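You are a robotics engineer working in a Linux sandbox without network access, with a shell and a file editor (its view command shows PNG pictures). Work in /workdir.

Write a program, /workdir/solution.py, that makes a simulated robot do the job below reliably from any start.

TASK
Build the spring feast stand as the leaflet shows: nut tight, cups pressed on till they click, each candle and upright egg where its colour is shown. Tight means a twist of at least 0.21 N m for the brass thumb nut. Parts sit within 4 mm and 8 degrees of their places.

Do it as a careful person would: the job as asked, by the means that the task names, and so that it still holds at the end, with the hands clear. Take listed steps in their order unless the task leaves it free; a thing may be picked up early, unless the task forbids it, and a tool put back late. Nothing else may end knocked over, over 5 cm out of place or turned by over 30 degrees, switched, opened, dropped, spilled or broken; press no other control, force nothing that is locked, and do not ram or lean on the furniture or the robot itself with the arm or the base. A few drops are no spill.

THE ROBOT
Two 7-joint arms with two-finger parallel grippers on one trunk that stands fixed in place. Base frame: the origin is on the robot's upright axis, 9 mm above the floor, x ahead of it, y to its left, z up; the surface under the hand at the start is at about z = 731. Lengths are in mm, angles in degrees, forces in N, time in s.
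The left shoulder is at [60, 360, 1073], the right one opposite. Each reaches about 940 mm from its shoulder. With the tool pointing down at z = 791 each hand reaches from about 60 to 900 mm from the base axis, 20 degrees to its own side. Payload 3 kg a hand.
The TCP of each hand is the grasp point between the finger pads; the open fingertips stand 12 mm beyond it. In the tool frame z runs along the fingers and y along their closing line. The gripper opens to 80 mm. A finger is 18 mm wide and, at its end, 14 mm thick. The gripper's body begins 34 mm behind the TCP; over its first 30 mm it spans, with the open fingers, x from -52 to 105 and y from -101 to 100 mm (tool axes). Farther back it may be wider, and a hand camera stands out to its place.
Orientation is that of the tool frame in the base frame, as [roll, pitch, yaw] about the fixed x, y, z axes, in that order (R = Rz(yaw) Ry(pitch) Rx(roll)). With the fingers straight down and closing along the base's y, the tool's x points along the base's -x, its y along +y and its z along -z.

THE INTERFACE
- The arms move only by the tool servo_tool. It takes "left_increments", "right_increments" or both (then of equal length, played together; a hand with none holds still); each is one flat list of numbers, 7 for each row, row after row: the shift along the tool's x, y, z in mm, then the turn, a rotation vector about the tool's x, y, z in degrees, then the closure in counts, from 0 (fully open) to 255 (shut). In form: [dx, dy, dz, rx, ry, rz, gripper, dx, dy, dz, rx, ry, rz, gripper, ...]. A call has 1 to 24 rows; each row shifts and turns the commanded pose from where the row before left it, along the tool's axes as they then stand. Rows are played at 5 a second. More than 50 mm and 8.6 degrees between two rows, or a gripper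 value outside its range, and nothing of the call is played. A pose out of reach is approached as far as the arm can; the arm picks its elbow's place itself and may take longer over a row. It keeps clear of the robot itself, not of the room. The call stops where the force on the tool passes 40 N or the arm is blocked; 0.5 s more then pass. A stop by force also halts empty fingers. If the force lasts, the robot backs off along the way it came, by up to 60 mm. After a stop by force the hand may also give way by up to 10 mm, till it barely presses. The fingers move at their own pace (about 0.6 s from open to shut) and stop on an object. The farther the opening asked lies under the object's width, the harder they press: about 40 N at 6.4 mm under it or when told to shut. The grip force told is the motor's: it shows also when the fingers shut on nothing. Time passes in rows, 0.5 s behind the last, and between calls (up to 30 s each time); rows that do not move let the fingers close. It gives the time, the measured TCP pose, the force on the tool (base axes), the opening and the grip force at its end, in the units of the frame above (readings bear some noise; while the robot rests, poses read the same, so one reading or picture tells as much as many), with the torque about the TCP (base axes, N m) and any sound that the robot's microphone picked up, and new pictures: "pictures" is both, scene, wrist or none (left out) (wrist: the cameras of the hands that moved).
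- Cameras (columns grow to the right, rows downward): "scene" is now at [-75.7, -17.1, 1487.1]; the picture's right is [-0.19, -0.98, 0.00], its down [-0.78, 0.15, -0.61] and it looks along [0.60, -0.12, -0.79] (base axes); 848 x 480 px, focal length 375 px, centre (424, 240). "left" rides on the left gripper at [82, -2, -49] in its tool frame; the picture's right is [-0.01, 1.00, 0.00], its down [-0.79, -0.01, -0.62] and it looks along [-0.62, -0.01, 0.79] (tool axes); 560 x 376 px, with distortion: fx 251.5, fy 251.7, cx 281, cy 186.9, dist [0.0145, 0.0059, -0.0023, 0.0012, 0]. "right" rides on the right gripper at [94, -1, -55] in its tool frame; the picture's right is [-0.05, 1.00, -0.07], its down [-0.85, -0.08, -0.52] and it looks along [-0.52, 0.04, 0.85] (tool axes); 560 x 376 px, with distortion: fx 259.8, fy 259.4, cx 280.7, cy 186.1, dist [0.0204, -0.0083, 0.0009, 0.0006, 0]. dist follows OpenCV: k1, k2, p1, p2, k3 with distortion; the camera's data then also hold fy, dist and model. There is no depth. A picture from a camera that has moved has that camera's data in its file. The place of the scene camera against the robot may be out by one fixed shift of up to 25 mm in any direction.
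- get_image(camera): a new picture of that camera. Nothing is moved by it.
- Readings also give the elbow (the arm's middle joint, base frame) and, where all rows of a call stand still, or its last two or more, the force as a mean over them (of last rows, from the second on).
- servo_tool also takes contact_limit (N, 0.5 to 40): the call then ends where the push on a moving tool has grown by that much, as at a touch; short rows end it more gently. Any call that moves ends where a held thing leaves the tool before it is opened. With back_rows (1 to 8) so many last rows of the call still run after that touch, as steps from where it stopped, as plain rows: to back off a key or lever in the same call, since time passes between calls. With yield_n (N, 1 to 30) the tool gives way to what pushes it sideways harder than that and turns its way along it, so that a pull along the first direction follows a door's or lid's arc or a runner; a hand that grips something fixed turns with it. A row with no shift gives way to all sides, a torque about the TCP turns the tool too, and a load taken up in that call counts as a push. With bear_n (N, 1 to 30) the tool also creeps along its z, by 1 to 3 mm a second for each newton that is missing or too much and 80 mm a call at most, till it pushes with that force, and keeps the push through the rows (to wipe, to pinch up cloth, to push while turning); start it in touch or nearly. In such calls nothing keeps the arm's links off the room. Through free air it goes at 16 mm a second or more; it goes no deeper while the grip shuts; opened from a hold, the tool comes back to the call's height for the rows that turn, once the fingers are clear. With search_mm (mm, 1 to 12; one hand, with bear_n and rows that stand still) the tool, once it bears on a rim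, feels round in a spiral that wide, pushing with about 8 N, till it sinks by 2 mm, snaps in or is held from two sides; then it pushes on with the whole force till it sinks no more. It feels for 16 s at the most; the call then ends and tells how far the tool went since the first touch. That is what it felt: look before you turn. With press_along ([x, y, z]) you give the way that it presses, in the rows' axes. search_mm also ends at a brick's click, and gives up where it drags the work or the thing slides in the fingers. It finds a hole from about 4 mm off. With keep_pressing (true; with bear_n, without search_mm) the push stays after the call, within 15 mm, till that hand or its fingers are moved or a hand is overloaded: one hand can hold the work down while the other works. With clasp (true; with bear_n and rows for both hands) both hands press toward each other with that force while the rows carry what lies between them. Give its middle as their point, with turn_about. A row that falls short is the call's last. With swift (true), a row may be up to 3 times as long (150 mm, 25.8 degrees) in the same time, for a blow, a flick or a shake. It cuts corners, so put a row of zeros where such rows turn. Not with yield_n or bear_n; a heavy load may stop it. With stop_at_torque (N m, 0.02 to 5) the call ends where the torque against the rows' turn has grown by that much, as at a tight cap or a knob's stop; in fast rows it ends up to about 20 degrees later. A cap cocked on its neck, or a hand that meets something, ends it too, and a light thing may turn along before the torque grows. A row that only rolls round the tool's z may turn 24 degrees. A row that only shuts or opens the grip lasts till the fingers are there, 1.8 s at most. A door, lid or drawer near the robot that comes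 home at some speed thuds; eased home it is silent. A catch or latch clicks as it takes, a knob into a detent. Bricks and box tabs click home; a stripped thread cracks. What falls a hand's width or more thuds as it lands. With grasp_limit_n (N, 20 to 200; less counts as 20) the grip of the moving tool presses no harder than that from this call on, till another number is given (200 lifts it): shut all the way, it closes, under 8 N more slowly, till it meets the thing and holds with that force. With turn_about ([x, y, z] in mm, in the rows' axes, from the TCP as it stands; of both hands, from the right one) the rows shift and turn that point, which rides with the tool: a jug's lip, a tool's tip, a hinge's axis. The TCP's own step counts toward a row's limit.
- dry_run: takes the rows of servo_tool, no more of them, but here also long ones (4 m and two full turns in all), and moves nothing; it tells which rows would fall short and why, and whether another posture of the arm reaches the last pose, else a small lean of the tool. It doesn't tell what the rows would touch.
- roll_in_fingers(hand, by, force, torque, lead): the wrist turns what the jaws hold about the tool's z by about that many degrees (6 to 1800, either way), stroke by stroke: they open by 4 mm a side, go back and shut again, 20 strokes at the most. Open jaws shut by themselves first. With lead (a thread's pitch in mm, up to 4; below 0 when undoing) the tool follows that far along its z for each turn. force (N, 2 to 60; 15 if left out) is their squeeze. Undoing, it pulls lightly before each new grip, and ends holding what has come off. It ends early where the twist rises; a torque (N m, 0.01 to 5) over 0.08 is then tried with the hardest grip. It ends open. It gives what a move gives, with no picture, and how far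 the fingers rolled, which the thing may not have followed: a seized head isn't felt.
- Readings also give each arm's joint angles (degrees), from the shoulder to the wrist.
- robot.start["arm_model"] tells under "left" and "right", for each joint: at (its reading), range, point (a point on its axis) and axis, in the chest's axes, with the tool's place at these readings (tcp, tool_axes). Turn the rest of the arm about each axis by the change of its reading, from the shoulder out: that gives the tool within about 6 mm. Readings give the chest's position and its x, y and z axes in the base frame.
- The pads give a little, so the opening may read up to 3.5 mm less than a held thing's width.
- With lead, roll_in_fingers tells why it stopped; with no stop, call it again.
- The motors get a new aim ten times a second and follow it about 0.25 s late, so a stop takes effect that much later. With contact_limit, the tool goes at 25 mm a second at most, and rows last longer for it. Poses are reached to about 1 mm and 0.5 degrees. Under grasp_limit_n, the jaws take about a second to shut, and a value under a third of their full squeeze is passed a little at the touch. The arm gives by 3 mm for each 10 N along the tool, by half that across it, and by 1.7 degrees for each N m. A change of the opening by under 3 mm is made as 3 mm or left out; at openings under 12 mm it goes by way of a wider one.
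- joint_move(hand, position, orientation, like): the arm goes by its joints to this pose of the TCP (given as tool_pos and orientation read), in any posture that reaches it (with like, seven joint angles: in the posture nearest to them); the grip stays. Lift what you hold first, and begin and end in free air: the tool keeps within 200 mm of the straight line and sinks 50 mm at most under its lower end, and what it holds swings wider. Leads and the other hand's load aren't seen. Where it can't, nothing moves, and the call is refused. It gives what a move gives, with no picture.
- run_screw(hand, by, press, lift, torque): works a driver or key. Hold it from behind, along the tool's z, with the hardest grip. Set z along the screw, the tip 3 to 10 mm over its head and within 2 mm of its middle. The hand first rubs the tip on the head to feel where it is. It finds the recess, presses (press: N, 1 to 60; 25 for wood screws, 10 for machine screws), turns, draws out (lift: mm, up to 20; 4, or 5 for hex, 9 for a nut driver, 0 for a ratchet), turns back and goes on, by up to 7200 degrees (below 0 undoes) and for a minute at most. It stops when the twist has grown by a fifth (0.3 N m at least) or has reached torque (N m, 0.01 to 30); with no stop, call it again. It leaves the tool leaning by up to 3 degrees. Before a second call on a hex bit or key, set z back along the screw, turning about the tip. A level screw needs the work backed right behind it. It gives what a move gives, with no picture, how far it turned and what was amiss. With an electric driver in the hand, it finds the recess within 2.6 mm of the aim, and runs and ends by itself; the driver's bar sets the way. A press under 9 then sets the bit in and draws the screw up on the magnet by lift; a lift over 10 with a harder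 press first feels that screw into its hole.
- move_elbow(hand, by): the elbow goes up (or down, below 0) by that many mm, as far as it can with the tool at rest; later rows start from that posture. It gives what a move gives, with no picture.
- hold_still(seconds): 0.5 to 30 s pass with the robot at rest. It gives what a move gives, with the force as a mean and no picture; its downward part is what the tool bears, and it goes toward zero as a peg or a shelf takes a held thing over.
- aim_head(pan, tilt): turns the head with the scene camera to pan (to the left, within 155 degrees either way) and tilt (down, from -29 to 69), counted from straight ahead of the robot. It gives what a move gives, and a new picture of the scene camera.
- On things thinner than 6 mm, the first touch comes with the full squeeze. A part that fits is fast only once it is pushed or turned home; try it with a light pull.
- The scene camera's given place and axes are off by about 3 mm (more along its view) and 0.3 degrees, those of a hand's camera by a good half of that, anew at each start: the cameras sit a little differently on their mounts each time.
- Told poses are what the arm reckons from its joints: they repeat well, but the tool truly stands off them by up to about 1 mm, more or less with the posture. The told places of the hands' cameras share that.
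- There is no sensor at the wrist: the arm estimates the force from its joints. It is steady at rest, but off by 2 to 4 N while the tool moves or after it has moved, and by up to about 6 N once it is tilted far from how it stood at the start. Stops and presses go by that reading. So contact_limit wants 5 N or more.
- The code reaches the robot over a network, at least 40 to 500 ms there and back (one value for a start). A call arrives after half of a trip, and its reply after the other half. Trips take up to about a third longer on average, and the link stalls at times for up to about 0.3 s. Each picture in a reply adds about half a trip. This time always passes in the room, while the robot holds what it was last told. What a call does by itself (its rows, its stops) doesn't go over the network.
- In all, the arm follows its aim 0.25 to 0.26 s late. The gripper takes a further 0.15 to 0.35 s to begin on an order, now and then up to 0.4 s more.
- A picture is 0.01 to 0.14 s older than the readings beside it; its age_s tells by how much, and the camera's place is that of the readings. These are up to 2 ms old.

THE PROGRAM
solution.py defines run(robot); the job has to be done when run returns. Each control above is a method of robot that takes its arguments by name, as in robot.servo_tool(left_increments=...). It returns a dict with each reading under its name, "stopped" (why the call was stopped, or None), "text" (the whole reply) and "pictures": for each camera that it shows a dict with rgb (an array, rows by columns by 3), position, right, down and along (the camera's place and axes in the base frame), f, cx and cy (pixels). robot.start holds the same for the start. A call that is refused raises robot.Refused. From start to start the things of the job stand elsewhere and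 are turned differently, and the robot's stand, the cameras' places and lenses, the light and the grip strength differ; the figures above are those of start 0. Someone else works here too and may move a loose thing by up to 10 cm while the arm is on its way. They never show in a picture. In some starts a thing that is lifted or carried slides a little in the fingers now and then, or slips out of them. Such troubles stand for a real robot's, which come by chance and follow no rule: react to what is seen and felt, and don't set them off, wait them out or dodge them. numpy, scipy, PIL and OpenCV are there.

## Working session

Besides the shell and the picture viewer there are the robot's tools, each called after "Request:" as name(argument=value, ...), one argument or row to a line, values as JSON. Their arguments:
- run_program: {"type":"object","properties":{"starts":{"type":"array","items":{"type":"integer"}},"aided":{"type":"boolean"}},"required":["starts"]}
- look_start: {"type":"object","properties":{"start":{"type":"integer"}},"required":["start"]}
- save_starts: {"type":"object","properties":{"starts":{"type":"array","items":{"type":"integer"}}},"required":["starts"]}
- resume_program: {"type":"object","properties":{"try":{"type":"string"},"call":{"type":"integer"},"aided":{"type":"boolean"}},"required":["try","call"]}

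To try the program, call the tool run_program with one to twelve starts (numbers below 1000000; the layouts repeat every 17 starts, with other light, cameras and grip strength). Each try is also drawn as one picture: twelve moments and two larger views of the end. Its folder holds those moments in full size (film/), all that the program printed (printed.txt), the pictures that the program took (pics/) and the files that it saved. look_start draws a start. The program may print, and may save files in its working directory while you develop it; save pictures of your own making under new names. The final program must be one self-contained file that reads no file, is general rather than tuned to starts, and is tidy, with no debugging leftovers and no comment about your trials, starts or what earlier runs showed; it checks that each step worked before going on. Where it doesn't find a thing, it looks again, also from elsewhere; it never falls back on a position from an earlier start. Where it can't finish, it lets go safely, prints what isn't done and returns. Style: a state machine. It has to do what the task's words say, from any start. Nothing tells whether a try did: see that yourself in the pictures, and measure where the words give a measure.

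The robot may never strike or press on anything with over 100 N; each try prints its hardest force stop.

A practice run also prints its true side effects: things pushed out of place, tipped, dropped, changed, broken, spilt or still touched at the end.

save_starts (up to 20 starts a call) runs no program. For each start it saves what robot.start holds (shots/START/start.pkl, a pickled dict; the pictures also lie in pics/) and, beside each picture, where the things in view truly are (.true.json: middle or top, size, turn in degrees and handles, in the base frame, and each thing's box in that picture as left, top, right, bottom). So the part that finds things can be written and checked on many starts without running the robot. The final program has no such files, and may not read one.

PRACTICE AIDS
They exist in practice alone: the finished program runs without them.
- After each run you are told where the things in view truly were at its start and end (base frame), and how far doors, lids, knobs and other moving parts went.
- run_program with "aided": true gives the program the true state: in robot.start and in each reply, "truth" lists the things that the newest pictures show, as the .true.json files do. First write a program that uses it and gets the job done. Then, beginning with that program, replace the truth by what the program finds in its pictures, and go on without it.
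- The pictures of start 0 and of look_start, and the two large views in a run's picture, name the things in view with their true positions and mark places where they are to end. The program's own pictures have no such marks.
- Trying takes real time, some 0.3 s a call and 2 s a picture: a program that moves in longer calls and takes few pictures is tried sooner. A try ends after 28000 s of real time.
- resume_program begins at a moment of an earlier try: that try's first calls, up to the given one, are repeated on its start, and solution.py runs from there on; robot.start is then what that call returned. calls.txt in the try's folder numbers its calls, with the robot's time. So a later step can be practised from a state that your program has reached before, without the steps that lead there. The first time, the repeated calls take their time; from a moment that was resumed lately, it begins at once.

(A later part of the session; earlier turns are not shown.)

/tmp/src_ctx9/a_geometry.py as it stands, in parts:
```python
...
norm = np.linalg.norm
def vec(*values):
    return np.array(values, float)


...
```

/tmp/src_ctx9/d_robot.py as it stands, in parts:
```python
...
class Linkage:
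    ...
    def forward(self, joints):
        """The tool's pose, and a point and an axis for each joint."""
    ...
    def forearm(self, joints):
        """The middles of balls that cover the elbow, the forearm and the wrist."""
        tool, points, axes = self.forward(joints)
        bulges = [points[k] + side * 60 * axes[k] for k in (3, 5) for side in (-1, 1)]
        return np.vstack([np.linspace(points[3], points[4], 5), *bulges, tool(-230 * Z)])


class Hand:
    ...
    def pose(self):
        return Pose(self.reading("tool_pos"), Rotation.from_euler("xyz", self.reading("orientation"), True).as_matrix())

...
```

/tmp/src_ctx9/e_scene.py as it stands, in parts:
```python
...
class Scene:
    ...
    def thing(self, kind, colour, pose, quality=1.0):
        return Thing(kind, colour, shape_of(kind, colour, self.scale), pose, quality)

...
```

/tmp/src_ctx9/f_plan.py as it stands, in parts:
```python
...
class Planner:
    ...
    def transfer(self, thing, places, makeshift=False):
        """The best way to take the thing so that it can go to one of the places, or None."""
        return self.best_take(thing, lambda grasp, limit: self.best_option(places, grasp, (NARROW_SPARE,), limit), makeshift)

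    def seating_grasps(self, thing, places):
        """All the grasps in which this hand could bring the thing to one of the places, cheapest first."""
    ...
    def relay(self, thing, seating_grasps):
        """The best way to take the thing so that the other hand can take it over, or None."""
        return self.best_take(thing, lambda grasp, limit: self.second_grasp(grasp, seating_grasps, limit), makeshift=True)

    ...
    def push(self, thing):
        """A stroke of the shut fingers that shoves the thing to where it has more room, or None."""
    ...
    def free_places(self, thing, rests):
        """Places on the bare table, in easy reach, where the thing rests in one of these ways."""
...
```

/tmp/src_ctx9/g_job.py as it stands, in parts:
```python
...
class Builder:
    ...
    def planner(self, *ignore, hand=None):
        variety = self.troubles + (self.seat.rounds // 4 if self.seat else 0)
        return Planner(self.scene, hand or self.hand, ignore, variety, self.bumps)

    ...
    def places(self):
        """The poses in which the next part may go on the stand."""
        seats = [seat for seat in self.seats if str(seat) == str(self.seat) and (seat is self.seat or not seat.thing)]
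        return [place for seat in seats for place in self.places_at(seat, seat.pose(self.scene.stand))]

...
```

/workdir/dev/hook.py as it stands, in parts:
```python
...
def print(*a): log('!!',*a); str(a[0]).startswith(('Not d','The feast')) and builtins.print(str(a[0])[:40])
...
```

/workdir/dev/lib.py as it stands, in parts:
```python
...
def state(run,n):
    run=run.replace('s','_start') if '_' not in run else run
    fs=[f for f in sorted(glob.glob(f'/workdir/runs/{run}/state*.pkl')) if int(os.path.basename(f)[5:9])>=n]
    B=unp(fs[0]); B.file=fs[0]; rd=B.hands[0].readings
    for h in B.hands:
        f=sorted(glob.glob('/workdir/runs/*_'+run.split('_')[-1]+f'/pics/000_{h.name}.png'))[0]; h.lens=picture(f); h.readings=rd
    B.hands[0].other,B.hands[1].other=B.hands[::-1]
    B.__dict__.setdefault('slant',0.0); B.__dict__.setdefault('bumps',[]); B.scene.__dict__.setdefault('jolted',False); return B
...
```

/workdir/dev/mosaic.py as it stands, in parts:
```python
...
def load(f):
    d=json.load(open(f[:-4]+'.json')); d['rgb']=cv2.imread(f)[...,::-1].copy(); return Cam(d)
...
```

```bash
cd /workdir && cat dev/lib.py | head -80; python3 - <<'E'
import pickle,glob
s=pickle.load(open(sorted(glob.glob('shots/*/start.pkl'))[0],'rb'))
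print(s['arm_model']['right'])
E
```

```text
"""exec all of src/ into this namespace + offline helpers"""
import glob, json, pickle, sys, time, os
for _f in sorted(glob.glob('/workdir/src/*.py')): exec(compile(open(_f).read(),_f,'exec'))
np.set_printoptions(precision=2,suppress=True,linewidth=200)
def picture(f):
    d=json.load(open(f[:-4]+'.json')); d['rgb']=cv2.imread(f)[...,::-1].copy(); return d
def loadview(f,gain=Tone()):
    d=picture(f); return View(d,camera_pose(d),gain)
def overlay(view,things,others=(),size=300,full=False):
    """crop around things with expected edges drawn (green found / red not); flipped upright"""
    uv=np.vstack([view.project(p(s.vertices)) for s,p in things]).clip(0,view.size)
    c=(uv.min(0)+uv.max(0))/2; h=max((uv.max(0)-uv.min(0)).max()*0.65,15)
    W=H=size
    if full: c=view.size/2; h=c[0]; H=int(size*view.size[1]/view.size[0])
    k=size/(2*h); M=np.array([[-k,0,W/2+k*c[0]],[0,-k,H/2+k*c[1]]])
    im=cv2.warpAffine(np.clip(view.raw*np.float32(view.tone.gain),0,255).astype(np.uint8)[...,::-1],M,(W,H),flags=cv2.INTER_CUBIC)
    for s,p in things:
        P,n,col=expected_edges(view,s,p,[o for o in others if tuple(o)[1] is not p])
        if not len(P): continue
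        u=view.project(P); off,cl=find_edges(view,u,n,col,2)
        for q,o,c_ in zip(u@M[:,:2].T+M[:,2],off,cl):
            x,y=int(round(q[0])),int(round(q[1]))
            if 0<=x<W and 0<=y<H: im[y:y+1+(k>3),x:x+1+(k>3)]=(0,255,0) if abs(o)<1 and c_>0.3 else (255,0,255)
    return im
def sheet(ims,cols,f='v/a.png'):
    h=max(i.shape[0] for i in ims); w=max(i.shape[1] for i in ims)
    M=np.zeros((-(-len(ims)//cols)*h,cols*w,3),np.uint8)
    for k,i in enumerate(ims): M[k//cols*h:k//cols*h+i.shape[0],k%cols*w:k%cols*w+i.shape[1]]=i
    cv2.imwrite(f,M)
def label(im,t):
    cv2.putText(im,t,(3,12),0,0.42,(0,0,0),3); cv2.putText(im,t,(3,12),0,0.42,(255,255,255),1); return im
def survey(n):
    """hands, [(hand,view)], truth for a stored survey"""
    f=sorted(glob.glob(f'/workdir/runs/*_start{n}/survey.pkl'))
    if f: st,pics,truth=pickle.load(open(f[-1],'rb'))
    else:
        st=pickle.load(open(f'/workdir/shots/{n}/start.pkl','rb')); truth=pickle.load(open(f'/workdir/runs/004_start{n}/truth.pkl','rb'))
        pics=[(h,picture(g)) for h in('left','right') for g in sorted(glob.glob(f'/workdir/runs/004_start{n}/pics/*{h}.png'))[1:]]
    H={h:Hand(h,None,st) for h in('left','right')}
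    for h in H.values(): h.calibrate([p for k,p in pics if k==h.name]); h.tone=measure_tone([h.view(p) for k,p in pics if k==h.name])
    return H,[H[k].view(p) for k,p in pics],truth
class _Un(pickle.Unpickler):
    def persistent_load(s,n): return globals()[n]
def unp(f): return _Un(open(f,'rb')).load()
def revive(v,run):
    v.raw=cv2.imread(picfile(run,v.n))[...,::-1].copy(); return v
def picfile(run,n):
    import re
    ns=[int(x) for x in re.findall(r'#(\d+) pic',open(f'/workdir/runs/{run}/log.txt').read())]
    fs=sorted((f for f in glob.glob(f'/workdir/runs/{run}/pics/*.png') if '/000_' not in f),key=lambda f:int(os.path.basename(f).split('_')[0]))
    return fs[ns.index(n)-len(ns)]
def fits(run):
    F=unp(f'/workdir/runs/{run}/fits.pkl')
    for f in F:
        for v in f[2]:
            if v.n: revive(v,run)
    return F
def runview(run,n,B):
    f=picfile(run,n); p=picture(f); h=[h for h in B.hands if h.name in f][0]
    tool=camera_pose(p)@h.told_mount.inverse; v=View(p,tool@h.mount,h.tone); v.n=n; return v
def state(run,n):
    run=run.replace('s','_start') if '_' not in run else run
    fs=[f for f in sorted(glob.glob(f'/workdir/runs/{run}/state*.pkl')) if int(os.path.basename(f)[5:9])>=n]
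    B=unp(fs[0]); B.file=fs[0]; rd=B.hands[0].readings
    for h in B.hands:
        f=sorted(glob.glob('/workdir/runs/*_'+run.split('_')[-1]+f'/pics/000_{h.name}.png'))[0]; h.lens=picture(f); h.readings=rd
    B.hands[0].other,B.hands[1].other=B.hands[::-1]
    B.__dict__.setdefault('slant',0.0); B.__dict__.setdefault('bumps',[]); B.scene.__dict__.setdefault('jolted',False); return B
def topmap(scene,c,half=250,size=500,extra=()):
    im=np.full((size,size,3),255,np.uint8); k=size/2/half
    P=np.vstack([scene.fittings]+[p(s.cloud) for s,p in scene.things()]); P=P[np.argsort(P[:,2])]
    col=cv2.applyColorMap(np.uint8(np.clip((P[:,2]-scene.z)*2,0,255))[:,None],cv2.COLORMAP_JET)[:,0]
    for Q,C in [(P,col)]+[(e,np.zeros((len(e),3),int)) for e in extra]:
        for p,q in zip(Q,C): cv2.circle(im,(int(size/2-(p[1]-c[1])*k),int(size/2-(p[0]-c[0])*k)),1,[int(x) for x in q],-1)
    return im
def handview(run,n,B,width=None):
    """view with the fingers masked"""
    import re
    run=run.replace('s','_start') if '_' not in run else run
    f=picfile(run,n); p=picture(f); h=[h for h in B.hands if h.name in f][0]
{'at': [0.92, -19.72, 4.36, 139.41, 1.67, 60.26, 4.19], 'range': [[-164.0, 164.0], [-99.0, 99.0], [-164.0, 164.0], [6.0, 174.0], [-164.0, 164.0], [-33.0, 179.0], [-209.0, 119.0]], 'point': [[60.0, -360.0, 0.0], [60.0, -360.0, 0.0], [-46.6, -361.7, 297.5], [30.7, -354.2, 325.2], [403.9, -324.5, 206.4], [403.9, -324.5, 206.4], [491.7, -318.1, 99.4]], 'axis': [[0.0, 0.0, 1.0], [-0.016, 0.9999, 0.0], [-0.3374, -0.0054, 0.9414], [-0.0875, 0.9958, -0.0257], [0.866, 0.0633, -0.4959], [-0.0731, 0.9973, -0.0004], [0.0002, -0.0003, -1.0]], 'slides': [False, False, False, False, False, False, False], 'tcp': [491.7, -318.1, -0.6], 'tool_axes': [[-1.0, -0.0001, -0.0002], [-0.0001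, 1.0, -0.0003], [0.0002, -0.0003, -1.0]]}
```

```bash
cd /workdir && cat > /tmp/t1.py <<'E'
exec(open('/workdir/dev/lib.py').read())
B=state('038s88',526); print(B.file)
s=B; scene,thing,places=s.scene,s.thing,s.places()
print(thing, thing.centre, thing.pose.R[:,2], thing.rest)
for hand in B.hands:
    t0=time.time()
    o=s.planner(thing,hand.other,hand=hand).transfer(thing,places); print(hand.name,'seat',o and (o.cost,o.tool.R[:,2]))
    o=s.planner(thing, hand.other, hand=hand).relay(thing, s.planner(thing, hand, hand=hand.other).seating_grasps(thing, places)); print(' pass',o and (o.cost,o.tool.R[:,2]))
    pl=s.planner(thing,hand.other,hand=hand); o=pl.transfer(thing,pl.free_places(thing,{0,thing.rest}),makeshift=True); print(' move',o and (o.cost,o.tool.R[:,2]))
    o=pl.push(thing); print(' push',o and (o.cost,o.stroke), time.time()-t0)
L,R=B.hands
jl=vec(50,29,25,106,-53,69,-47.)
B2=state('038s88',476); jr=B2.hands[1].joints; print(jr)
a=L.linkage.forearm(jl); b=R.linkage.forearm(jr); print(a,b); print(norm(a[:,None]-b,axis=2).min())
print(L.linkage.forward(jl)[1],R.linkage.forward(jr)[1])
E
python3 /tmp/t1.py; grep -c "would meet" runs/03[2-8]*/log.txt | grep -v ":0"
```

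```text
/workdir/runs/038_start88/state0526_plan.pkl
cup [ 336.89 -308.09  752.21] [-0.73  0.11  0.67] 1
left seat (np.float64(7.715374997163012), array([ 0.73, -0.11, -0.67]))
 pass None
 move (np.float64(7.10938139300012), array([ 0.73, -0.11, -0.67]))
 push (np.float64(22.202819494521663), array([18.81, 51.68,  0.  ])) 7.60740852355957
right seat None
 pass None
 move (np.float64(133.98233339722094), array([-0.63,  0.27, -0.73]))
 push (np.float64(61.7202745147335), array([80.,  0.,  0.])) 10.02505111694336
[-32.2 -14.1   6.5 134.7   1.6  59.3 -26.3]
[[ 173.55  170.19 1313.02]
 [ 189.72   86.56 1264.18]
 [ 205.89    2.92 1215.35]
 [ 222.06  -80.71 1166.52]
 [ 238.23 -164.34 1117.69]
 [ 117.64  152.21 1325.31]
 [ 229.46  188.17 1300.72]
 [ 187.77 -146.46 1090.6 ]
 [ 288.69 -182.23 1144.77]
 [ 216.89 -251.07 1100.26]] [[  67.15 -353.43 1399.36]
 [ 150.53 -394.82 1368.13]
 [ 233.9  -436.21 1336.89]
 [ 317.28 -477.61 1305.66]
 [ 400.66 -519.   1274.42]
 [  40.97 -407.39 1401.02]
 [  93.32 -299.46 1397.71]
 [ 373.7  -572.61 1274.63]
 [ 427.61 -465.4  1274.21]
 [ 479.28 -558.46 1297.49]]
300.93651972823494
[[  59.76  360.02 1072.9 ]
 [  59.76  360.02 1072.9 ]
 [ 158.27  242.71 1349.28]
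 [ 173.55  170.19 1313.02]
 [ 238.23 -164.34 1117.69]
 [ 238.23 -164.34 1117.69]
 [ 285.87 -212.82  996.93]] [[  60.04 -359.98 1072.9 ]
 [  60.04 -359.98 1072.9 ]
 [  -5.09 -319.   1379.39]
 [  67.15 -353.43 1399.36]
 [ 400.66 -519.   1274.42]
 [ 400.66 -519.   1274.42]
 [ 479.12 -558.88 1167.5 ]]
runs/032_start49/log.txt:6
runs/037_start67/log.txt:7
runs/038_start88/log.txt:42
```

```bash
cd /workdir && for r in 032_start49 037_start67; do grep -n -m1 -B6 -A2 "would meet" runs/$r/log.txt | cut -c1-260; done; grep -h "out of reach" runs/03[2-8]*/log.txt | sed 's/.*{//' | sed 's/row [0-9]*//g' | sort | uniq -c | sort -rn | head
```

```text
812-   #577 r servo 1 grasp_=200 (316.4 -42.6 762.3) F(-2 -2 1) M -0.12 w 18.2 j3 5 j7 34 
813-   #578 pic
814-   #579 r servo 8 (316.0 -42.9 811.7) F(-1 -0 -1) M -0.12 w 18.2 j3 12 j7 29 
815-ALIGN cup #579 t1805
816-   #580 r servo 12 (508.7 182.9 917.1) F(-1 -2 1) M -0.09 w 18.2 j3 14 j7 26 
817-   #581 pic
818:   #582 r servo 18 (478.8 245.3 1156.2) F(0 -0 0) M -0.08 w 18.2 j3 15 j7 32 {'right hand out of reach, ': 'row 10 (row 10: the arm would meet the other arm; '}
819-  posture from [ 40.  38.  14.  87. -10.  57.  26.] pred [ 51.  37.  11.  89. -25.  40.  45.] real [ 46.  28.  15.  71. -14.  72.  32.] min j6 40 max j4 89 rows 18
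820-   #583 r servo 12 (478.9 245.6 1156.2) F(0 0 0) M -0.05 w 18.2 j3 15 j7 32 {'right hand out of reach, ': 'row 1 (row 1: the arm would meet the other arm; sh'}
112-  fit8 r25 [78] d (0.4 -0.5 0.1) rot (0.2 0.1 0.1) sup 0.62 len 238
113-   #79 r servo 19 contac=9.0 (606.8 60.8 764.1) F(0 1 0) M 0.04 w 54.2 j3 12 j7 -63 
114-   #80 r servo 1 grasp_=35 (606.4 61.0 763.7) F(1 1 -0) M 0.07 w 36.3 j3 12 j7 -63 
115-   #81 pic
116-   #82 r servo 8 (607.0 61.5 813.8) F(0 0 -3) M -0.09 w 36.3 j3 13 j7 -63 
117-ALIGN red egg #82 t263
118:   #83 r servo 24 (481.2 123.9 1141.4) F(1 -2 1) M 0.17 w 36.3 j3 16 j7 -63 {'right hand out of reach, ': 'row 24 (row 24: the arm would meet the other arm; '}
119-   #84 r servo 9 (481.3 123.8 1141.1) F(1 -2 1) M 0.16 w 36.3 j3 16 j7 -63 {'right hand out of reach, ': 'row 1 (row 1: the arm would meet the other arm; sh'}
120-  posture from [ 25.  47.  13.  87.  -3.  52. -63.] pred [ 50.  40.  12.  93. -52.  76. -44.] real [ 50.  24.  16.  81. -47.  96. -63.] min j6 52 max j4 93 rows 33
     28 'left hand out of reach, a': ' (: the arm would meet the other arm; sh'}
     14 'left hand out of reach, a': ' (: the arm would meet the other arm; '}
     10 'right hand out of reach, ': ' (: the arm would meet the other arm; sh'}
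      3 'right hand out of reach, ': ' (: the arm would meet the other arm; '}
```

```bash
cd /workdir && n=$(grep -n "^LOCATE nut" runs/038_start99/log.txt | head -1 | cut -d: -f1); m=$(grep -n "^LOCATE cup" runs/038_start99/log.txt | head -1 | cut -d: -f1); sed -n "${n},${m}p" runs/038_start99/log.txt | grep -v "pic$" | cut -c1-170 | sed 's/ j3.*j7/ j7/' | head -150
```

```text
LOCATE nut #293 t750
   #294 l servo 12 (571.6 422.1 876.3) F(-1 -3 -1) M -0.02 w 13.3 j7 -82 
   #296 l servo 10 (595.3 371.3 874.9) F(-2 -0 -1) M -0.13 w 13.3 j7 -123 
!! locate (nut): the part is not where it was
RECOVER nut #297 t763
   #298 l servo 1 (595.3 371.2 874.9) F(-2 -0 -1) M -0.13 w 13.3 j7 -123 
CHOOSE nut #298 t766
SEARCH nut #298 t766
   #299 l servo 16 (481.4 600.3 1074.1) F(-0 -2 -2) M 0.0 w 13.3 j7 -26 
   #300 r servo 7 (533.9 -163.8 932.2) F(0 -1 -0) M 0.01 w 46.1 j7 20 
   #302 r servo 6 (568.8 -38.4 933.3) F(-1 -1 0) M -0.08 w 46.1 j7 54 
   #304 r servo 12 (479.0 -413.6 1073.7) F(-1 1 1) M -0.01 w 46.1 j7 10 
   #305 r joint 0 (480.1 -412.2 1073.9) F(-1 -1 0) M 0.0 w 46.1 j7 -6 
   #306 l servo 8 (550.8 426.1 943.4) F(-1 -1 1) M 0.0 w 13.3 j7 -8 
   #308 l servo 6 (584.5 301.0 943.9) F(-2 -1 -2) M -0.19 w 13.3 j7 36 
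CHOOSE nut #309 t789
LOCATE nut #309 t789
   #310 l servo 9 (589.7 352.3 877.2) F(-2 -4 2) M -0.05 w 13.3 j7 92 
   #312 l servo 5 (493.9 406.1 876.8) F(-1 -4 1) M -0.09 w 13.3 j7 99 
PLAN nut #313 t796
  = nut (537.8 376.7 758.4) tilt 0.0 q 0.71 err(-0.2 -0.3 0.4) tilt 0/0 dyaw 0 | ALIGN cost 21 lean 0 spin 37
PICK nut #313 t797
   #314 l servo 1 (494.0 406.1 876.3) F(-2 -4 1) M -0.08 w 44.5 j7 99 
   #315 l servo 10 (538.1 376.7 792.9) F(-0 -1 -2) M -0.16 w 44.5 j7 27 
  fit51 r15 [316] d (-0.2 -0.1 -0.0) rot (-0.6 0.7 -0.1) sup 0.91 len 261
   #317 l servo 10 contac=9.0 (537.2 377.1 783.5) F(-1 -1 -2) M -0.17 w 44.5 j7 26 {'stopped': 'stopped in row 7 (left hand): the force on the too'}
!! pick (nut): the hand met something on its way to the part
RECOVER nut #317 t802
   #318 l servo 1 (537.4 377.0 783.4) F(-1 -1 -2) M -0.16 w 44.5 j7 26 
   #319 l servo 19 contac=18.0 (537.5 376.9 828.9) F(-1 -1 -2) M -0.17 w 44.5 j7 29 
CHOOSE nut #319 t807
LOCATE nut #319 t807
   #320 l servo 9 (494.6 406.5 876.3) F(-3 -3 -1) M -0.07 w 44.5 j7 100 
   #322 l servo 6 (594.7 368.8 904.0) F(-4 -2 -0) M -0.16 w 44.5 j7 110 
PLAN nut #323 t812
  = nut (538.0 376.9 758.1) tilt 0.0 q 0.70 err(-0.0 -0.1 0.1) tilt 0/0 dyaw 0 | ALIGN cost 26 lean 0 spin 97
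PICK nut #323 t812
   #324 l servo 1 (594.5 369.0 904.0) F(-4 -1 -1) M -0.16 w 44.5 j7 110 
   #325 l servo 8 (537.8 378.0 791.9) F(-2 -4 -1) M -0.04 w 44.5 j7 85 
  fit52 r15 [326] d (0.0 -0.3 -0.0) rot (-0.4 -0.1 0.2) sup 0.88 len 266
   #327 l servo 10 contac=9.0 (538.2 376.4 769.8) F(-2 -3 1) M 0.01 w 44.5 j7 83 
   #328 l servo 1 grasp_=200 (538.3 376.5 769.8) F(-3 -4 -0) M -0.07 w 24.8 j7 83 
   #330 l servo 8 (537.6 376.4 818.9) F(-2 -2 -2) M -0.11 w 24.8 j7 86 
ALIGN nut #330 t822
   #331 l servo 20 (485.2 116.8 930.0) F(-2 1 -3) M -0.01 w 24.8 j7 12 
   #333 l servo 5 (485.3 62.6 929.9) F(-2 -1 -1) M -0.06 w 24.8 j7 34 
  hold nut ref 329 q 0.72 0.86 prior err(0.4 -0.4 -0.2) tilt 0/0 dyaw -0
  fit53 r131 [332, 334] d (-0.5 0.6 0.0) rot (0.0 0.0 -0.6) sup 0.60 len 2414
  fit54 r29 [332, 334] d (-0.9 -0.1 -0.0) rot (0.0 -0.0 0.0) sup 0.45 len 69
INSERT nut #335 t835
   #336 l servo 5 (483.4 118.1 908.0) F(-2 -3 -2) M -0.05 w 24.8 j7 13 
   #337 l servo 4 contac=9.0 (483.6 118.6 891.4) F(-2 -2 -2) M -0.04 w 24.8 j7 11 
   #338 l servo 14 contac=6.5 (483.7 118.3 884.1) F(-2 -1 -0) M -0.05 w 24.8 j7 11 {'stopped': 'stopped in row 6 (left hand): the force on the too'}
   #339 l servo 2 (483.5 118.5 888.8) F(-2 -2 -2) M -0.16 w 24.8 j7 11 
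   #340 l servo 1 contac=9.0 (483.1 117.3 889.7) F(-2 -2 -3) M -0.19 w 24.8 j7 12 
   #341 l servo 13 contac=6.5 (483.2 117.4 884.3) F(-2 -2 -0) M -0.07 w 24.8 j7 12 {'stopped': 'stopped in row 4 (left hand): the force on the too'}
   #342 l servo 2 (483.3 117.3 888.8) F(-2 -2 -0) M -0.21 w 24.8 j7 12 
   #343 l servo 1 contac=9.0 (483.9 118.4 889.7) F(-2 -2 -1) M -0.19 w 24.8 j7 11 
   #344 l servo 13 contac=6.5 (483.6 118.1 883.9) F(-3 -2 1) M -0.07 w 24.8 j7 11 {'stopped': 'stopped in row 5 (left hand): the force on the too'}
   #345 l servo 2 (484.0 118.1 888.9) F(-3 -3 -2) M -0.19 w 24.8 j7 11 
   #346 l servo 1 contac=9.0 (484.4 119.1 888.7) F(-3 -3 -2) M -0.18 w 24.8 j7 11 
   #347 l servo 13 contac=6.5 (483.8 119.1 884.0) F(-2 -2 0) M -0.13 w 24.8 j7 12 {'stopped': 'stopped in row 4 (left hand): the force on the too'}
   #348 l servo 2 (484.1 119.2 888.7) F(-1 -3 -1) M -0.19 w 24.8 j7 12 
   #349 l servo 1 contac=9.0 (483.8 116.8 889.0) F(-2 -2 -1) M -0.16 w 24.8 j7 12 
   #350 l servo 13 contac=6.5 (483.7 116.8 879.2) F(-2 -2 1) M -0.14 w 24.8 j7 12 {'stopped': 'stopped in row 6 (left hand): the force on the too'}
TIGHTEN nut #350 t863
   #351 l servo 24 bear_n=6.5 (484.6 116.7 878.3) F(-2 -2 6) M -0.06 w 24.8 j7 -179 
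   #352 l servo 1 (484.6 116.7 878.3) F(0 -4 -1) M -0.07 w 24.8 j7 -179 
   #353 l servo 1 (483.3 116.6 878.1) F(-1 -2 -1) M -0.09 w 34.9 j7 -178 
   #354 l servo 1 (483.8 117.4 878.1) F(-1 -2 -1) M -0.14 w 34.9 j7 -179 
   #355 l servo 14 (484.2 117.5 877.9) F(-2 -2 -1) M -0.06 w 34.9 j7 17 
   #356 l servo 1 (484.5 117.8 874.9) F(-1 -1 0) M 0.03 w 34.9 j7 17 
   #357 l servo 1 grasp_=200 (484.5 117.8 874.9) F(-1 -3 0) M 0.02 w 25.4 j7 16 
   #358 l servo 24 bear_n=12.0 (484.1 117.8 873.6) F(-7 1 14) M 0.01 w 25.4 j7 -176 
   #359 l servo 2 (484.1 117.8 873.6) F(-1 -2 -2) M 0.03 w 25.4 j7 -176 
   #360 l servo 1 (484.4 117.5 874.3) F(-1 -3 -2) M -0.03 w 35.3 j7 -176 
   #361 l servo 1 (484.4 117.4 875.2) F(-1 -3 -2) M -0.05 w 35.3 j7 -176 
   #362 l servo 14 (484.6 117.9 875.2) F(-2 -2 -0) M -0.28 w 35.3 j7 18 
   #363 l servo 1 (484.6 117.9 874.1) F(-3 -2 0) M -0.25 w 35.3 j7 17 
   #364 l servo 1 grasp_=200 (484.7 117.7 874.2) F(-3 -2 -1) M -0.3 w 25.6 j7 17 
   #365 l servo 24 bear_n=12.0 (484.1 118.2 872.7) F(-10 3 13) M -0.03 w 25.4 j7 -174 
   #366 l servo 2 (484.1 118.2 872.7) F(-5 0 -1) M -0.04 w 25.4 j7 -175 
   #367 l servo 1 (484.8 117.5 873.8) F(-2 -2 -2) M -0.09 w 35.5 j7 -175 
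   #368 l servo 3 (485.5 117.6 889.7) F(-2 -0 -3) M -0.06 w 35.5 j7 -177 
   #369 l servo 1 (485.5 117.6 889.8) F(-1 0 -3) M -0.06 w 14.4 j7 -177 
   #370 l servo 15 contac=6.5 (485.8 117.7 885.0) F(-1 -2 -1) M -0.02 w 14.4 j7 -177 {'stopped': 'stopped in row 11 (left hand): the force on the to'}
   #371 l servo 8 bear_n=6.5 (486.0 117.7 885.0) F(-3 0 6) M -0.02 w 14.2 j7 -176 
   #372 l servo 1 (486.0 117.7 885.0) F(-2 -2 -0) M -0.01 w 14.4 j7 -177 
   #373 l servo 1 (485.9 117.9 887.2) F(-2 -1 -2) M -0.05 w 14.4 j7 -177 
   #374 l servo 1 (485.9 117.8 887.4) F(-2 -1 -2) M -0.07 w 34.4 j7 -177 
  twist top 873.00 over seat 4.80 
   #375 l servo 1 (484.2 117.5 887.2) F(-1 -2 -1) M -0.1 w 34.4 j7 -177 
   #376 l servo 14 (484.2 118.0 887.1) F(-2 -3 -3) M -0.2 w 34.4 j7 18 
   #377 l servo 2 (484.9 117.7 875.0) F(-1 -3 -1) M -0.04 w 34.4 j7 20 
   #378 l servo 1 grasp_=200 (484.9 117.8 875.1) F(-1 -3 -1) M -0.04 w 24.8 j7 20 
   #379 l servo 24 bear_n=12.0 (484.6 117.8 874.2) F(-4 2 9) M -0.03 w 24.8 j7 -172 
   #380 l servo 1 (484.6 117.8 874.2) F(-1 -0 -1) M -0.02 w 24.8 j7 -172 
   #381 l servo 1 (484.6 117.7 874.2) F(-1 -1 -1) M -0.01 w 34.9 j7 -172 
   #382 l servo 1 (484.6 117.8 874.2) F(-1 -1 -2) M -0.01 w 34.9 j7 -172 
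   #383 l servo 14 (484.4 116.5 873.8) F(-3 -1 -2) M -0.19 w 34.9 j7 20 
   #384 l servo 1 (485.1 117.7 873.8) F(-2 -1 -1) M -0.18 w 34.9 j7 19 
   #385 l servo 1 grasp_=200 (485.1 117.7 873.8) F(-2 -1 -1) M -0.2 w 25.4 j7 19 
   #386 l servo 24 bear_n=12.0 (484.2 117.9 871.4) F(-9 2 12) M -0.02 w 25.4 j7 -170 
   #387 l servo 2 (484.2 117.9 871.4) F(-5 -0 -2) M -0.03 w 25.4 j7 -170 
   #388 l servo 1 (485.2 117.5 872.6) F(-2 -0 -2) M -0.1 w 35.3 j7 -171 
   #389 l servo 1 (485.1 117.5 874.8) F(-2 0 -2) M -0.16 w 35.3 j7 -171 
   #390 l servo 14 (485.5 117.7 874.4) F(-1 -2 -0) M -0.06 w 35.3 j7 20 
   #391 l servo 1 (485.4 117.7 874.4) F(-1 -2 0) M -0.01 w 35.3 j7 19 
   #392 l servo 1 grasp_=200 (485.4 117.6 874.4) F(-1 -2 -0) M 0.0 w 25.4 j7 19 
   #393 l servo 24 bear_n=12.0 (484.6 117.9 870.7) F(-7 2 10) M 0.05 w 25.0 j7 -170 
   #394 l servo 2 (484.6 117.9 870.7) F(-4 1 -0) M 0.04 w 25.0 j7 -170 
   #395 l servo 1 (485.5 117.2 870.9) F(-1 -1 -2) M 0.03 w 34.9 j7 -170 
   #396 l servo 3 (485.6 117.3 888.8) F(-2 -2 -2) M -0.09 w 34.9 j7 -173 
   #397 l servo 1 (485.5 117.2 888.7) F(-3 -2 -2) M -0.1 w 14.0 j7 -173 
   #398 l servo 15 contac=6.5 (485.3 117.4 883.2) F(-1 -2 -1) M -0.04 w 14.0 j7 -172 {'stopped': 'stopped in row 14 (left hand): the force on the to'}
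   #399 l servo 8 bear_n=6.5 (485.3 117.4 883.2) F(-3 -0 5) M -0.06 w 14.0 j7 -172 
   #400 l servo 1 (485.3 117.4 883.2) F(-2 -1 -0) M -0.04 w 14.0 j7 -172 
   #401 l servo 1 (485.4 117.2 885.4) F(-2 -0 -2) M -0.07 w 14.0 j7 -172 
   #402 l servo 1 (485.4 117.2 885.4) F(-2 -0 -2) M -0.06 w 34.9 j7 -172 
  twist top 871.20 over seat 3.00 
   #403 l servo 1 (484.5 117.9 885.6) F(-1 -0 -2) M -0.02 w 34.9 j7 -172 
   #404 l servo 14 (484.0 117.3 886.0) F(-2 -2 0) M -0.06 w 34.9 j7 20 
   #405 l servo 2 (483.9 117.4 873.5) F(-2 -2 1) M -0.12 w 34.9 j7 21 
   #406 l servo 1 grasp_=200 (484.0 117.7 873.5) F(-1 -2 1) M -0.12 w 25.2 j7 21 
   #407 l servo 24 bear_n=12.0 (485.4 117.1 871.1) F(-2 -3 8) M -0.06 w 25.0 j7 -167 
   #408 l servo 1 (485.4 117.1 871.1) F(0 -4 1) M -0.07 w 25.0 j7 -167 
   #409 l servo 1 (484.4 117.6 869.7) F(-2 -3 -1) M -0.01 w 34.9 j7 -167 
   #410 l servo 1 (483.7 118.1 872.4) F(-2 -3 -1) M -0.12 w 34.9 j7 -168 
   #411 l servo 14 (483.8 118.6 871.9) F(-3 -0 -1) M -0.07 w 34.9 j7 20 
   #412 l servo 1 (484.7 117.9 872.1) F(-4 0 -2) M -0.1 w 34.9 j7 20 
   #413 l servo 1 grasp_=200 (484.8 117.8 872.1) F(-3 -1 -1) M -0.13 w 25.6 j7 20 
   #414 l servo 24 bear_n=12.0 (484.9 117.9 869.6) F(-4 -4 10) M -0.08 w 25.6 j7 -167 
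   #415 l servo 2 (484.9 117.9 869.6) F(-1 -5 -1) M -0.1 w 25.6 j7 -167 
   #416 l servo 1 (484.9 117.9 869.5) F(-1 -4 -2) M -0.1 w 35.5 j7 -167 
   #417 l servo 1 (484.6 117.5 872.4) F(-0 -3 -3) M -0.17 w 35.5 j7 -167 
   #418 l servo 14 (484.4 117.8 872.3) F(-1 -3 -2) M -0.05 w 35.5 j7 21 
   #419 l servo 1 (484.2 117.4 872.3) F(-1 -3 -2) M -0.07 w 35.5 j7 20 
   #420 l servo 1 grasp_=200 (484.3 117.6 872.3) F(-1 -2 -1) M -0.05 w 25.2 j7 20 
   #421 l servo 24 bear_n=12.0 (484.9 117.5 869.0) F(-4 1 9) M 0.0 w 24.8 j7 -167 
   #422 l servo 1 (484.9 117.5 869.0) F(-1 -1 -3) M 0.0 w 24.8 j7 -167 
   #423 l servo 1 (484.9 117.5 869.0) F(-1 -1 -2) M -0.02 w 34.9 j7 -167 
   #424 l servo 3 (484.6 117.9 885.9) F(-1 -2 -2) M -0.16 w 34.9 j7 -170 
   #425 l servo 1 (484.6 117.6 885.9) F(-1 -2 -2) M -0.16 w 13.9 j7 -170 
   #426 l servo 15 contac=6.5 (484.2 117.5 880.9) F(-1 -2 -1) M 0.05 w 13.9 j7 -169 {'stopped': 'stopped in row 13 (left hand): the force on the to'}
   #427 l servo 8 bear_n=6.5 (484.3 117.5 880.8) F(-3 -0 5) M 0.03 w 13.9 j7 -169 
   #428 l servo 1 (484.3 117.5 880.9) F(-2 -2 -1) M 0.06 w 13.9 j7 -169 
   #429 l servo 1 (484.7 117.9 884.2) F(-1 -1 -3) M -0.09 w 13.9 j7 -169 
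   #430 l servo 1 (484.5 117.6 884.3) F(-1 -1 -2) M -0.09 w 34.9 j7 -169 
  twist top 868.80 over seat 0.60 
   #431 l servo 1 (484.6 117.7 884.2) F(-1 -1 -2) M -0.09 w 34.9 j7 -169 
```

```bash
cd /workdir && n=$(grep -n "#431 " runs/038_start99/log.txt | head -1 | cut -d: -f1); m=$(grep -n "^LOCATE cup" runs/038_start99/log.txt | head -1 | cut -d: -f1); sed -n "${n},${m}p" runs/038_start99/log.txt | grep -E "bear_n=12|grasp_|twist|roll|^!!|^[A-Z]|fit|=" | grep -v "contac=6.5\|servo 8 bear" | cut -c1-190 | sed 's/ j3.*j7/ j7/' | head -90
```

```text
   #434 l servo 1 grasp_=200 (484.6 117.9 871.0) F(-2 -2 -0) M 0.06 w 25.4 j7 21 
   #435 l servo 24 bear_n=12.0 (485.3 117.3 868.9) F(-2 -2 11) M -0.1 w 25.2 j7 -164 
   #441 l servo 1 grasp_=200 (484.1 117.8 871.3) F(-2 -1 -2) M -0.22 w 25.6 j7 21 
   #442 l servo 24 bear_n=12.0 (486.2 116.7 867.8) F(-1 -1 11) M -0.02 w 25.4 j7 -164 
   #448 l servo 1 grasp_=200 (483.9 118.2 871.1) F(-2 -2 -1) M -0.16 w 25.0 j7 21 
   #449 l servo 24 bear_n=12.0 (484.9 117.9 866.6) F(-2 -2 12) M 0.36 w 25.7 j7 -164 
  twist top 867.70 over seat -0.50 
   #462 l servo 1 grasp_=200 (484.6 117.6 869.9) F(-0 0 -1) M -0.1 w 25.0 j7 22 
   #463 l servo 24 bear_n=12.0 (487.0 116.6 867.8) F(2 -4 12) M -0.03 w 25.6 j7 -162 
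   #469 l servo 1 grasp_=200 (484.0 118.3 870.5) F(-3 -1 -0) M -0.13 w 25.0 j7 21 
   #470 l servo 24 bear_n=12.0 (485.5 118.6 866.8) F(0 2 11) M 0.21 w 25.0 j7 -162 
   #476 l servo 1 grasp_=200 (484.2 117.9 870.2) F(-0 1 -1) M -0.1 w 25.4 j7 21 
   #477 l servo 24 bear_n=12.0 (485.2 117.7 866.5) F(-2 2 13) M 0.17 w 25.4 j7 -163 
  twist top 867.80 over seat -0.40 
   #490 l servo 1 grasp_=200 (484.5 117.2 870.0) F(0 -4 -1) M 0.01 w 25.4 j7 22 
   #491 l roll_ 0 by=6 force=30 torque=0.23 lead=1.25 (484.5 117.4 870.0) F(-2 -2 -2) M -0.06 w 39.4 j7 16 {'fingers rolled': '6.0', 'strokes': '1'}
   #492 l roll_ 0 by=6 force=30 torque=0.23 lead=1.25 (484.6 117.5 870.0) F(-2 -2 -0) M -0.21 w 40.3 j7 10 {'fingers rolled': '6.0', 'strokes': '1'}
   #496 l servo 1 grasp_=200 (485.0 117.9 870.0) F(-0 -1 -2) M -0.14 w 25.0 j7 91 
   #497 l servo 24 bear_n=12.0 (485.2 117.2 866.7) F(-4 -4 14) M 0.14 w 25.4 j7 -97 
   #503 l servo 1 grasp_=200 (485.0 118.2 869.9) F(0 -3 -1) M -0.14 w 25.6 j7 83 
   #504 l servo 24 bear_n=12.0 (485.3 117.0 866.4) F(-3 -0 15) M 0.36 w 25.7 j7 -105 
   #510 l servo 1 grasp_=200 (485.1 117.7 870.6) F(0 -4 -2) M -0.12 w 25.0 j7 82 
   #511 l servo 24 bear_n=12.0 (485.6 118.2 866.5) F(-0 0 -2) M -0.13 w 0.0 j7 -22 {'stopped': 'stopped in row 16 (left hand): the held thing left'}
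!! tighten (nut): the nut has left the fingers
RECOVER nut #511 t1552
   #513 l servo 19 contac=18.0 (485.4 118.6 911.7) F(-0 -0 -2) M -0.19 w 0.0 j7 -27 
CHOOSE nut #514 t1561
LOCATE nut #514 t1561
  fit55 r131 [516, 518] d (0.4 0.2 -0.0) rot (0.0 -0.0 -0.2) sup 0.11 len 2134
  fit56 r131 [516, 518] d (14.7 -17.0 0.0) rot (0.0 -0.0 4.3) sup 0.23 len 2289
  fit57 r131 [520, 522, 524] d (1.8 -1.1 0.0) rot (0.0 0.0 -0.9) sup 0.13 len 3198
  fit58 r131 [520, 522, 524] d (14.1 -17.6 0.0) rot (-0.0 0.0 -21.1) sup 0.51 len 3016
!! locate (nut): the part is not where it was
RECOVER nut #524 t1588
  fit59 r131 [527, 529, 531] d (-0.1 -0.3 0.0) rot (0.0 -0.0 -0.7) sup 0.60 len 3275
CHOOSE nut #531 t1612
LOCATE nut #531 t1612
!! locate (nut): the part is not where it was
RECOVER nut #537 t1633
CHOOSE nut #538 t1637
SEARCH nut #538 t1637
CHOOSE nut #565 t1702
LOCATE nut #565 t1702
  fit60 r131 [567, 569] d (-1.9 0.5 0.0) rot (0.0 0.0 0.3) sup 0.66 len 2148
PLAN nut #569 t1717
  = nut (497.0 99.9 860.9) tilt 0.0 q 0.39  | ALIGN cost 46 lean 0 spin -10
PICK nut #569 t1718
  fit61 r15 [572] d (0.2 0.1 -0.0) rot (0.1 -0.0 0.0) sup 0.74 len 123
   #573 l servo 10 contac=9.0 (497.6 99.8 871.5) F(-1 -1 -1) M -0.02 w 37.1 j7 24 
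   #574 l servo 1 grasp_=200 (497.6 99.7 871.5) F(-1 -2 -1) M -0.1 w 25.0 j7 24 
TIGHTEN nut #575 t1735
   #576 l servo 24 bear_n=6.5 (497.2 99.8 867.6) F(-4 -2 7) M 0.06 w 25.6 j7 -164 
   #582 l servo 1 grasp_=200 (497.0 100.5 868.9) F(-1 -1 -2) M -0.06 w 25.0 j7 24 
   #583 l servo 24 bear_n=12.0 (498.4 99.5 866.5) F(-1 -2 13) M 0.26 w 25.4 j7 -162 
   #589 l servo 1 grasp_=200 (496.8 100.0 869.9) F(-3 -3 -3) M -0.28 w 25.6 j7 25 
   #590 l servo 24 bear_n=12.0 (497.9 99.8 866.6) F(-0 -0 10) M 0.2 w 25.9 j7 -161 
  twist top 867.80 over seat -0.40 
   #603 l servo 1 grasp_=200 (496.3 100.2 870.0) F(-2 -2 -1) M -0.27 w 24.8 j7 26 
   #604 l roll_ 0 by=6 force=30 torque=0.23 lead=1.25 (496.7 100.3 870.0) F(-0 -2 -1) M -0.04 w 39.1 j7 24 {'stopped': 'the twist at the wrist rose to the torque asked fo', 'fingers ro
RELEASE nut #604 t1918
VERIFY nut #606 t1921
  fit62 r131 [607] d (4.1 -0.2 0.0) rot (0.0 -0.0 2.5) sup 0.26 len 1171
  fit63 r131 [607] d (4.0 -0.4 0.0) rot (-0.0 -0.0 -9.9) sup 0.55 len 1118
  sight nut fit64 True q0.58 off (-0.3 -0.3 -0.4) ideal (-0.3 -0.3 -0.4) tilt 2.6 err(0.2 0.8 0.4) tilt 3/0 dyaw 0
CHOOSE nut #607 t1922
VERIFY red egg #607 t1922
  fit65 r131 [610, 612, 614] d (-0.2 -0.4 0.0) rot (-0.0 0.0 -1.4) sup 0.51 len 4359
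  sight red egg fit66 True q0.77 off (1.7 -1.5 0.0) ideal (1.7 -1.5 0.0) tilt 4.3 err(0.1 -1.2 -0.2) tilt 4/0 dyaw -0
CHOOSE red egg #614 t1943
VERIFY yellow egg #614 t1943
  fit67 r131 [619, 621, 623] d (0.6 0.2 -0.0) rot (0.0 -0.0 0.3) sup 0.61 len 4534
  sight yellow egg fit68 True q0.74 off (0.4 0.2 -0.2) ideal (0.4 0.2 -0.2) tilt 1.5 err(0.9 0.0 -0.4) tilt 2/0 dyaw -0
CHOOSE yellow egg #623 t1974
VERIFY green egg #623 t1974
  fit69 r131 [625, 627, 630] d (-0.4 -0.1 -0.0) rot (0.0 0.0 -0.3) sup 0.58 len 4572
  sight green egg fit70 True q0.74 off (0.6 1.8 0.1) ideal (0.6 1.8 0.1) tilt 2.5 err(1.2 1.2 -0.1) tilt 2/0 dyaw -0
CHOOSE green egg #630 t1998
VERIFY blue egg #630 t1998
  fit71 r131 [634, 636, 638] d (-0.5 -0.7 -0.0) rot (0.0 -0.0 0.3) sup 0.67 len 4328
  sight blue egg fit72 True q0.90 off (-0.3 0.6 -0.1) ideal (-0.3 0.6 -0.1) tilt 0.7 err(-0.2 -0.1 -0.2) tilt 1/0 dyaw 0
CHOOSE blue egg #638 t2027
LOCATE cup #638 t2028
```

```bash
cd /workdir && n=$(grep -n "^TIGHTEN" runs/038_start96/log.txt | head -1 | cut -d: -f1); m=$(grep -n "^LOCATE cup" runs/038_start96/log.txt | head -1 | cut -d: -f1); sed -n "${n},${m}p" runs/038_start96/log.txt | grep -E "bear_n=12|twist|roll|^!!|^[A-Z]|fit|  =|stopped" | grep -v "contac=6.5\|servo 8 bear\|^CHOOSE\|^RECOV\|^PLAN" | cut -c1-190 | sed 's/ j3.*j7/ j7/' | head -90
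```

```text
TIGHTEN nut #372 t912
   #380 l servo 24 bear_n=12.0 (529.6 125.2 883.5) F(-4 0 12) M -0.04 w 26.6 j7 -174 
   #387 l servo 24 bear_n=12.0 (530.1 125.4 883.0) F(-2 0 12) M -0.04 w 27.0 j7 -173 
  twist top 881.70 over seat 5.96 
   #401 l servo 24 bear_n=12.0 (529.2 125.9 883.2) F(-3 2 12) M 0.07 w 26.6 j7 -170 
   #408 l servo 24 bear_n=12.0 (529.6 125.3 882.8) F(-4 0 11) M -0.04 w 26.6 j7 -168 
   #415 l servo 24 bear_n=12.0 (529.4 125.7 881.0) F(-4 2 12) M -0.06 w 27.0 j7 -166 
  twist top 879.60 over seat 3.86 
   #429 l servo 24 bear_n=12.0 (530.0 125.5 881.2) F(-4 3 13) M -0.04 w 26.6 j7 -164 
   #436 l servo 24 bear_n=12.0 (529.7 125.3 881.4) F(-4 3 14) M -0.02 w 26.6 j7 -164 
   #443 l servo 24 bear_n=12.0 (530.3 125.5 880.2) F(-2 2 12) M -0.01 w 27.0 j7 -162 
  twist top 877.50 over seat 1.76 
   #457 l servo 24 bear_n=12.0 (530.4 125.2 878.3) F(-2 0 13) M -0.07 w 26.6 j7 -160 
   #464 l servo 24 bear_n=12.0 (531.0 125.1 878.6) F(-1 0 10) M -0.11 w 27.0 j7 -161 
   #471 l servo 24 bear_n=12.0 (530.6 125.8 877.5) F(-4 0 14) M 0.0 w 27.0 j7 -160 
  twist top 875.30 over seat -0.44 
   #485 l servo 24 bear_n=12.0 (530.5 125.4 876.2) F(-2 5 13) M 0.57 w 26.6 j7 -158 
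   #492 l servo 24 bear_n=12.0 (530.5 127.9 874.8) F(-4 6 12) M 0.29 w 26.3 j7 -158 
   #499 l servo 24 bear_n=12.0 (530.1 124.9 872.7) F(0 0 1) M -0.02 w 0.0 j7 7 {'stopped': 'stopped in row 7 (left hand): the held thing left '}
!! tighten (nut): the nut has left the fingers
LOCATE nut #501 t1349
  fit67 r139 [503, 505] d (-2.0 0.7 0.0) rot (-0.0 0.0 1.5) sup 0.09 len 1532
  fit68 r139 [503, 505] d (-20.4 8.9 -0.0) rot (0.0 -0.0 -4.0) sup 0.60 len 1265
  = nut (509.0 134.4 867.3) tilt 0.0 q 0.91 err(0.0 0.4 0.3) tilt 0/0 dyaw 0 | ALIGN cost 41 lean 0 spin 60
PICK nut #505 t1358
  fit69 r16 [508] d (0.4 0.1 0.0) rot (0.3 0.1 -0.3) sup 0.77 len 147
TIGHTEN nut #511 t1370
   #519 l servo 24 bear_n=12.0 (509.6 134.9 874.8) F(-4 3 14) M 0.21 w 27.0 j7 -105 
   #526 l servo 24 bear_n=12.0 (509.2 134.3 875.0) F(-4 2 12) M 0.3 w 27.0 j7 -105 
  twist top 874.80 over seat -0.94 
   #540 l roll_ 0 by=6 force=30 torque=0.23 lead=1.25 (509.1 134.6 877.3) F(0 -1 -1) M 0.01 w 41.8 j7 82 {'stopped': 'the twist at the wrist rose to the torque asked fo', 'fingers roll
RELEASE nut #540 t1504
VERIFY nut #542 t1507
  fit70 r139 [543] d (-0.8 -0.3 -0.0) rot (0.0 0.0 -0.8) sup 0.58 len 1149
  sight nut fit71 True q0.78 off (-0.5 -0.6 -0.0) ideal (-0.5 -0.6 -0.0) tilt 1.3 err(-1.2 -1.5 1.9) tilt 1/0 dyaw -0
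VERIFY red egg #543 t1508
  fit72 r139 [546, 548, 551] d (0.6 0.2 -0.0) rot (-0.0 0.0 -0.3) sup 0.53 len 4223
  sight red egg fit73 True q0.86 off (-0.2 -0.2 -0.8) ideal (-0.2 -0.2 -0.8) tilt 1.6 err(-0.3 -0.6 -0.9) tilt 2/1 dyaw -0
VERIFY blue egg #551 t1530
  fit74 r139 [553, 555, 557] d (-0.1 0.1 -0.0) rot (0.0 -0.0 0.1) sup 0.62 len 5223
  sight blue egg fit75 True q0.85 off (-0.1 0.1 -0.5) ideal (-0.1 0.1 -0.5) tilt 0.4 err(0.2 -0.5 -0.6) tilt 0/0 dyaw 0
VERIFY green egg #557 t1555
  fit76 r139 [560, 562, 564] d (-0.2 -0.2 0.0) rot (0.0 0.0 0.4) sup 0.61 len 4865
  sight green egg fit77 True q0.84 off (-1.3 2.0 0.2) ideal (-1.3 2.0 0.2) tilt 2.9 err(-0.4 -0.0 0.2) tilt 3/1 dyaw 0
VERIFY yellow egg #564 t1577
  fit78 r139 [566, 568, 570] d (-0.3 0.1 -0.0) rot (0.0 -0.0 0.1) sup 0.57 len 4777
  sight yellow egg fit79 True q0.61 off (-2.4 2.2 0.0) ideal (-2.4 2.2 0.0) tilt 4.5 err(-1.4 0.6 -0.1) tilt 4/0 dyaw -0
LOCATE cup #570 t1591
```

```bash
cd /workdir && n=$(grep -n "^LOCATE nut" runs/038_start96/log.txt | head -1 | cut -d: -f1); m=$(grep -n "^ALIGN nut" runs/038_start96/log.txt | head -1 | cut -d: -f1); sed -n "${n},${m}p" runs/038_start96/log.txt | grep -E "^!!|  =|stopped|grasp_|contac=9" | cut -c1-200 | sed 's/ j3.*j7/ j7/' | head -40; grep -n "stopped" runs/038_start96/log.txt | grep -v "contac=\|roll_" | cut -c1-250; tail -5 runs/038_start96/printed.txt
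```

```text
  = nut (599.6 262.0 748.4) tilt 0.0 q 0.84 err(-0.4 -0.0 0.4) tilt 0/0 dyaw -0 | ALIGN cost 40 lean 0 spin -110
   #296 l servo 10 contac=9.0 (600.3 261.7 762.8) F(-2 1 6) M 0.02 w 46.6 j7 -85 
!! pick (nut): the hand met something on its way to the part
  = nut (599.5 262.4 748.5) tilt 0.0 q 0.81 err(-0.5 0.4 0.5) tilt 0/0 dyaw 0 | ALIGN cost 45 lean 0 spin -132
   #307 l servo 10 contac=9.0 (599.8 261.0 763.8) F(-0 0 0) M -0.1 w 46.6 j7 -106 {'stopped': 'stopped in row 10 (left hand): the force on the to'}
!! pick (nut): the hand met something on its way to the part
  = nut (599.2 262.3 749.0) tilt 0.0 q 0.78 err(-0.8 0.3 1.0) tilt 0/0 dyaw -0 | ALIGN cost 84 lean 0 spin -110
   #317 l servo 10 contac=9.0 (599.6 261.5 762.9) F(0 -1 0) M -0.11 w 46.6 j7 -84 {'stopped': 'stopped in row 10 (left hand): the force on the to'}
!! pick (nut): the hand met something on its way to the part
  = nut (599.8 262.4 747.9) tilt 0.0 q 0.87 err(-0.2 0.4 -0.1) tilt 0/0 dyaw 0 | ALIGN cost 127 lean 0 spin -132
   #329 l servo 10 contac=9.0 (600.2 262.4 763.0) F(-2 1 0) M -0.19 w 46.6 j7 -88 {'stopped': 'stopped in row 10 (left hand): the force on the to'}
!! pick (nut): the hand met something on its way to the part
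   #330 l servo 1 (600.2 262.2 763.4) F(-1 -0 0) M -0.12 w 46.6 j7 -88 {'stopped': 'stopped in row 1 (left hand): the force on the too'}
  = nut (599.7 262.1 748.1) tilt 0.0 q 0.86 err(-0.3 0.1 0.1) tilt 0/0 dyaw -0 | SET_ASIDE cost 59 lean 15 spin -81
   #345 l servo 12 contac=9.0 (599.5 264.9 759.2) F(1 0 -0) M -0.15 w 46.6 j7 -110 
   #346 l servo 1 grasp_=200 (599.4 264.8 759.2) F(1 0 -0) M -0.15 w 27.0 j7 -110 
   #351 l servo 17 contac=6.5 (692.3 600.2 759.6) F(-1 -1 1) M 0.02 w 27.0 j7 -79 {'stopped': 'stopped in row 16 (left hand): the force on the to'}
  = nut (696.1 599.3 748.5) tilt 0.0 q 0.80 err(0.1 0.3 0.5) tilt 0/0 dyaw 0 | ALIGN cost 14 lean 0 spin 8
   #361 l servo 10 contac=9.0 (695.6 599.6 758.7) F(1 1 0) M 0.02 w 45.9 j7 -33 
   #362 l servo 1 grasp_=200 (695.4 599.7 758.6) F(1 1 1) M 0.01 w 26.6 j7 -33 
526:   #330 l servo 1 (600.2 262.2 763.4) F(-1 -0 0) M -0.12 w 46.6 j3 40 j7 -88 {'stopped': 'stopped in row 1 (left hand): the force on the too'}
720:   #499 l servo 24 bear_n=12.0 (530.1 124.9 872.7) F(0 0 1) M -0.02 w 0.0 j3 19 j7 7 {'stopped': 'stopped in row 7 (left hand): the held thing left '}
The feast stand is built.
```

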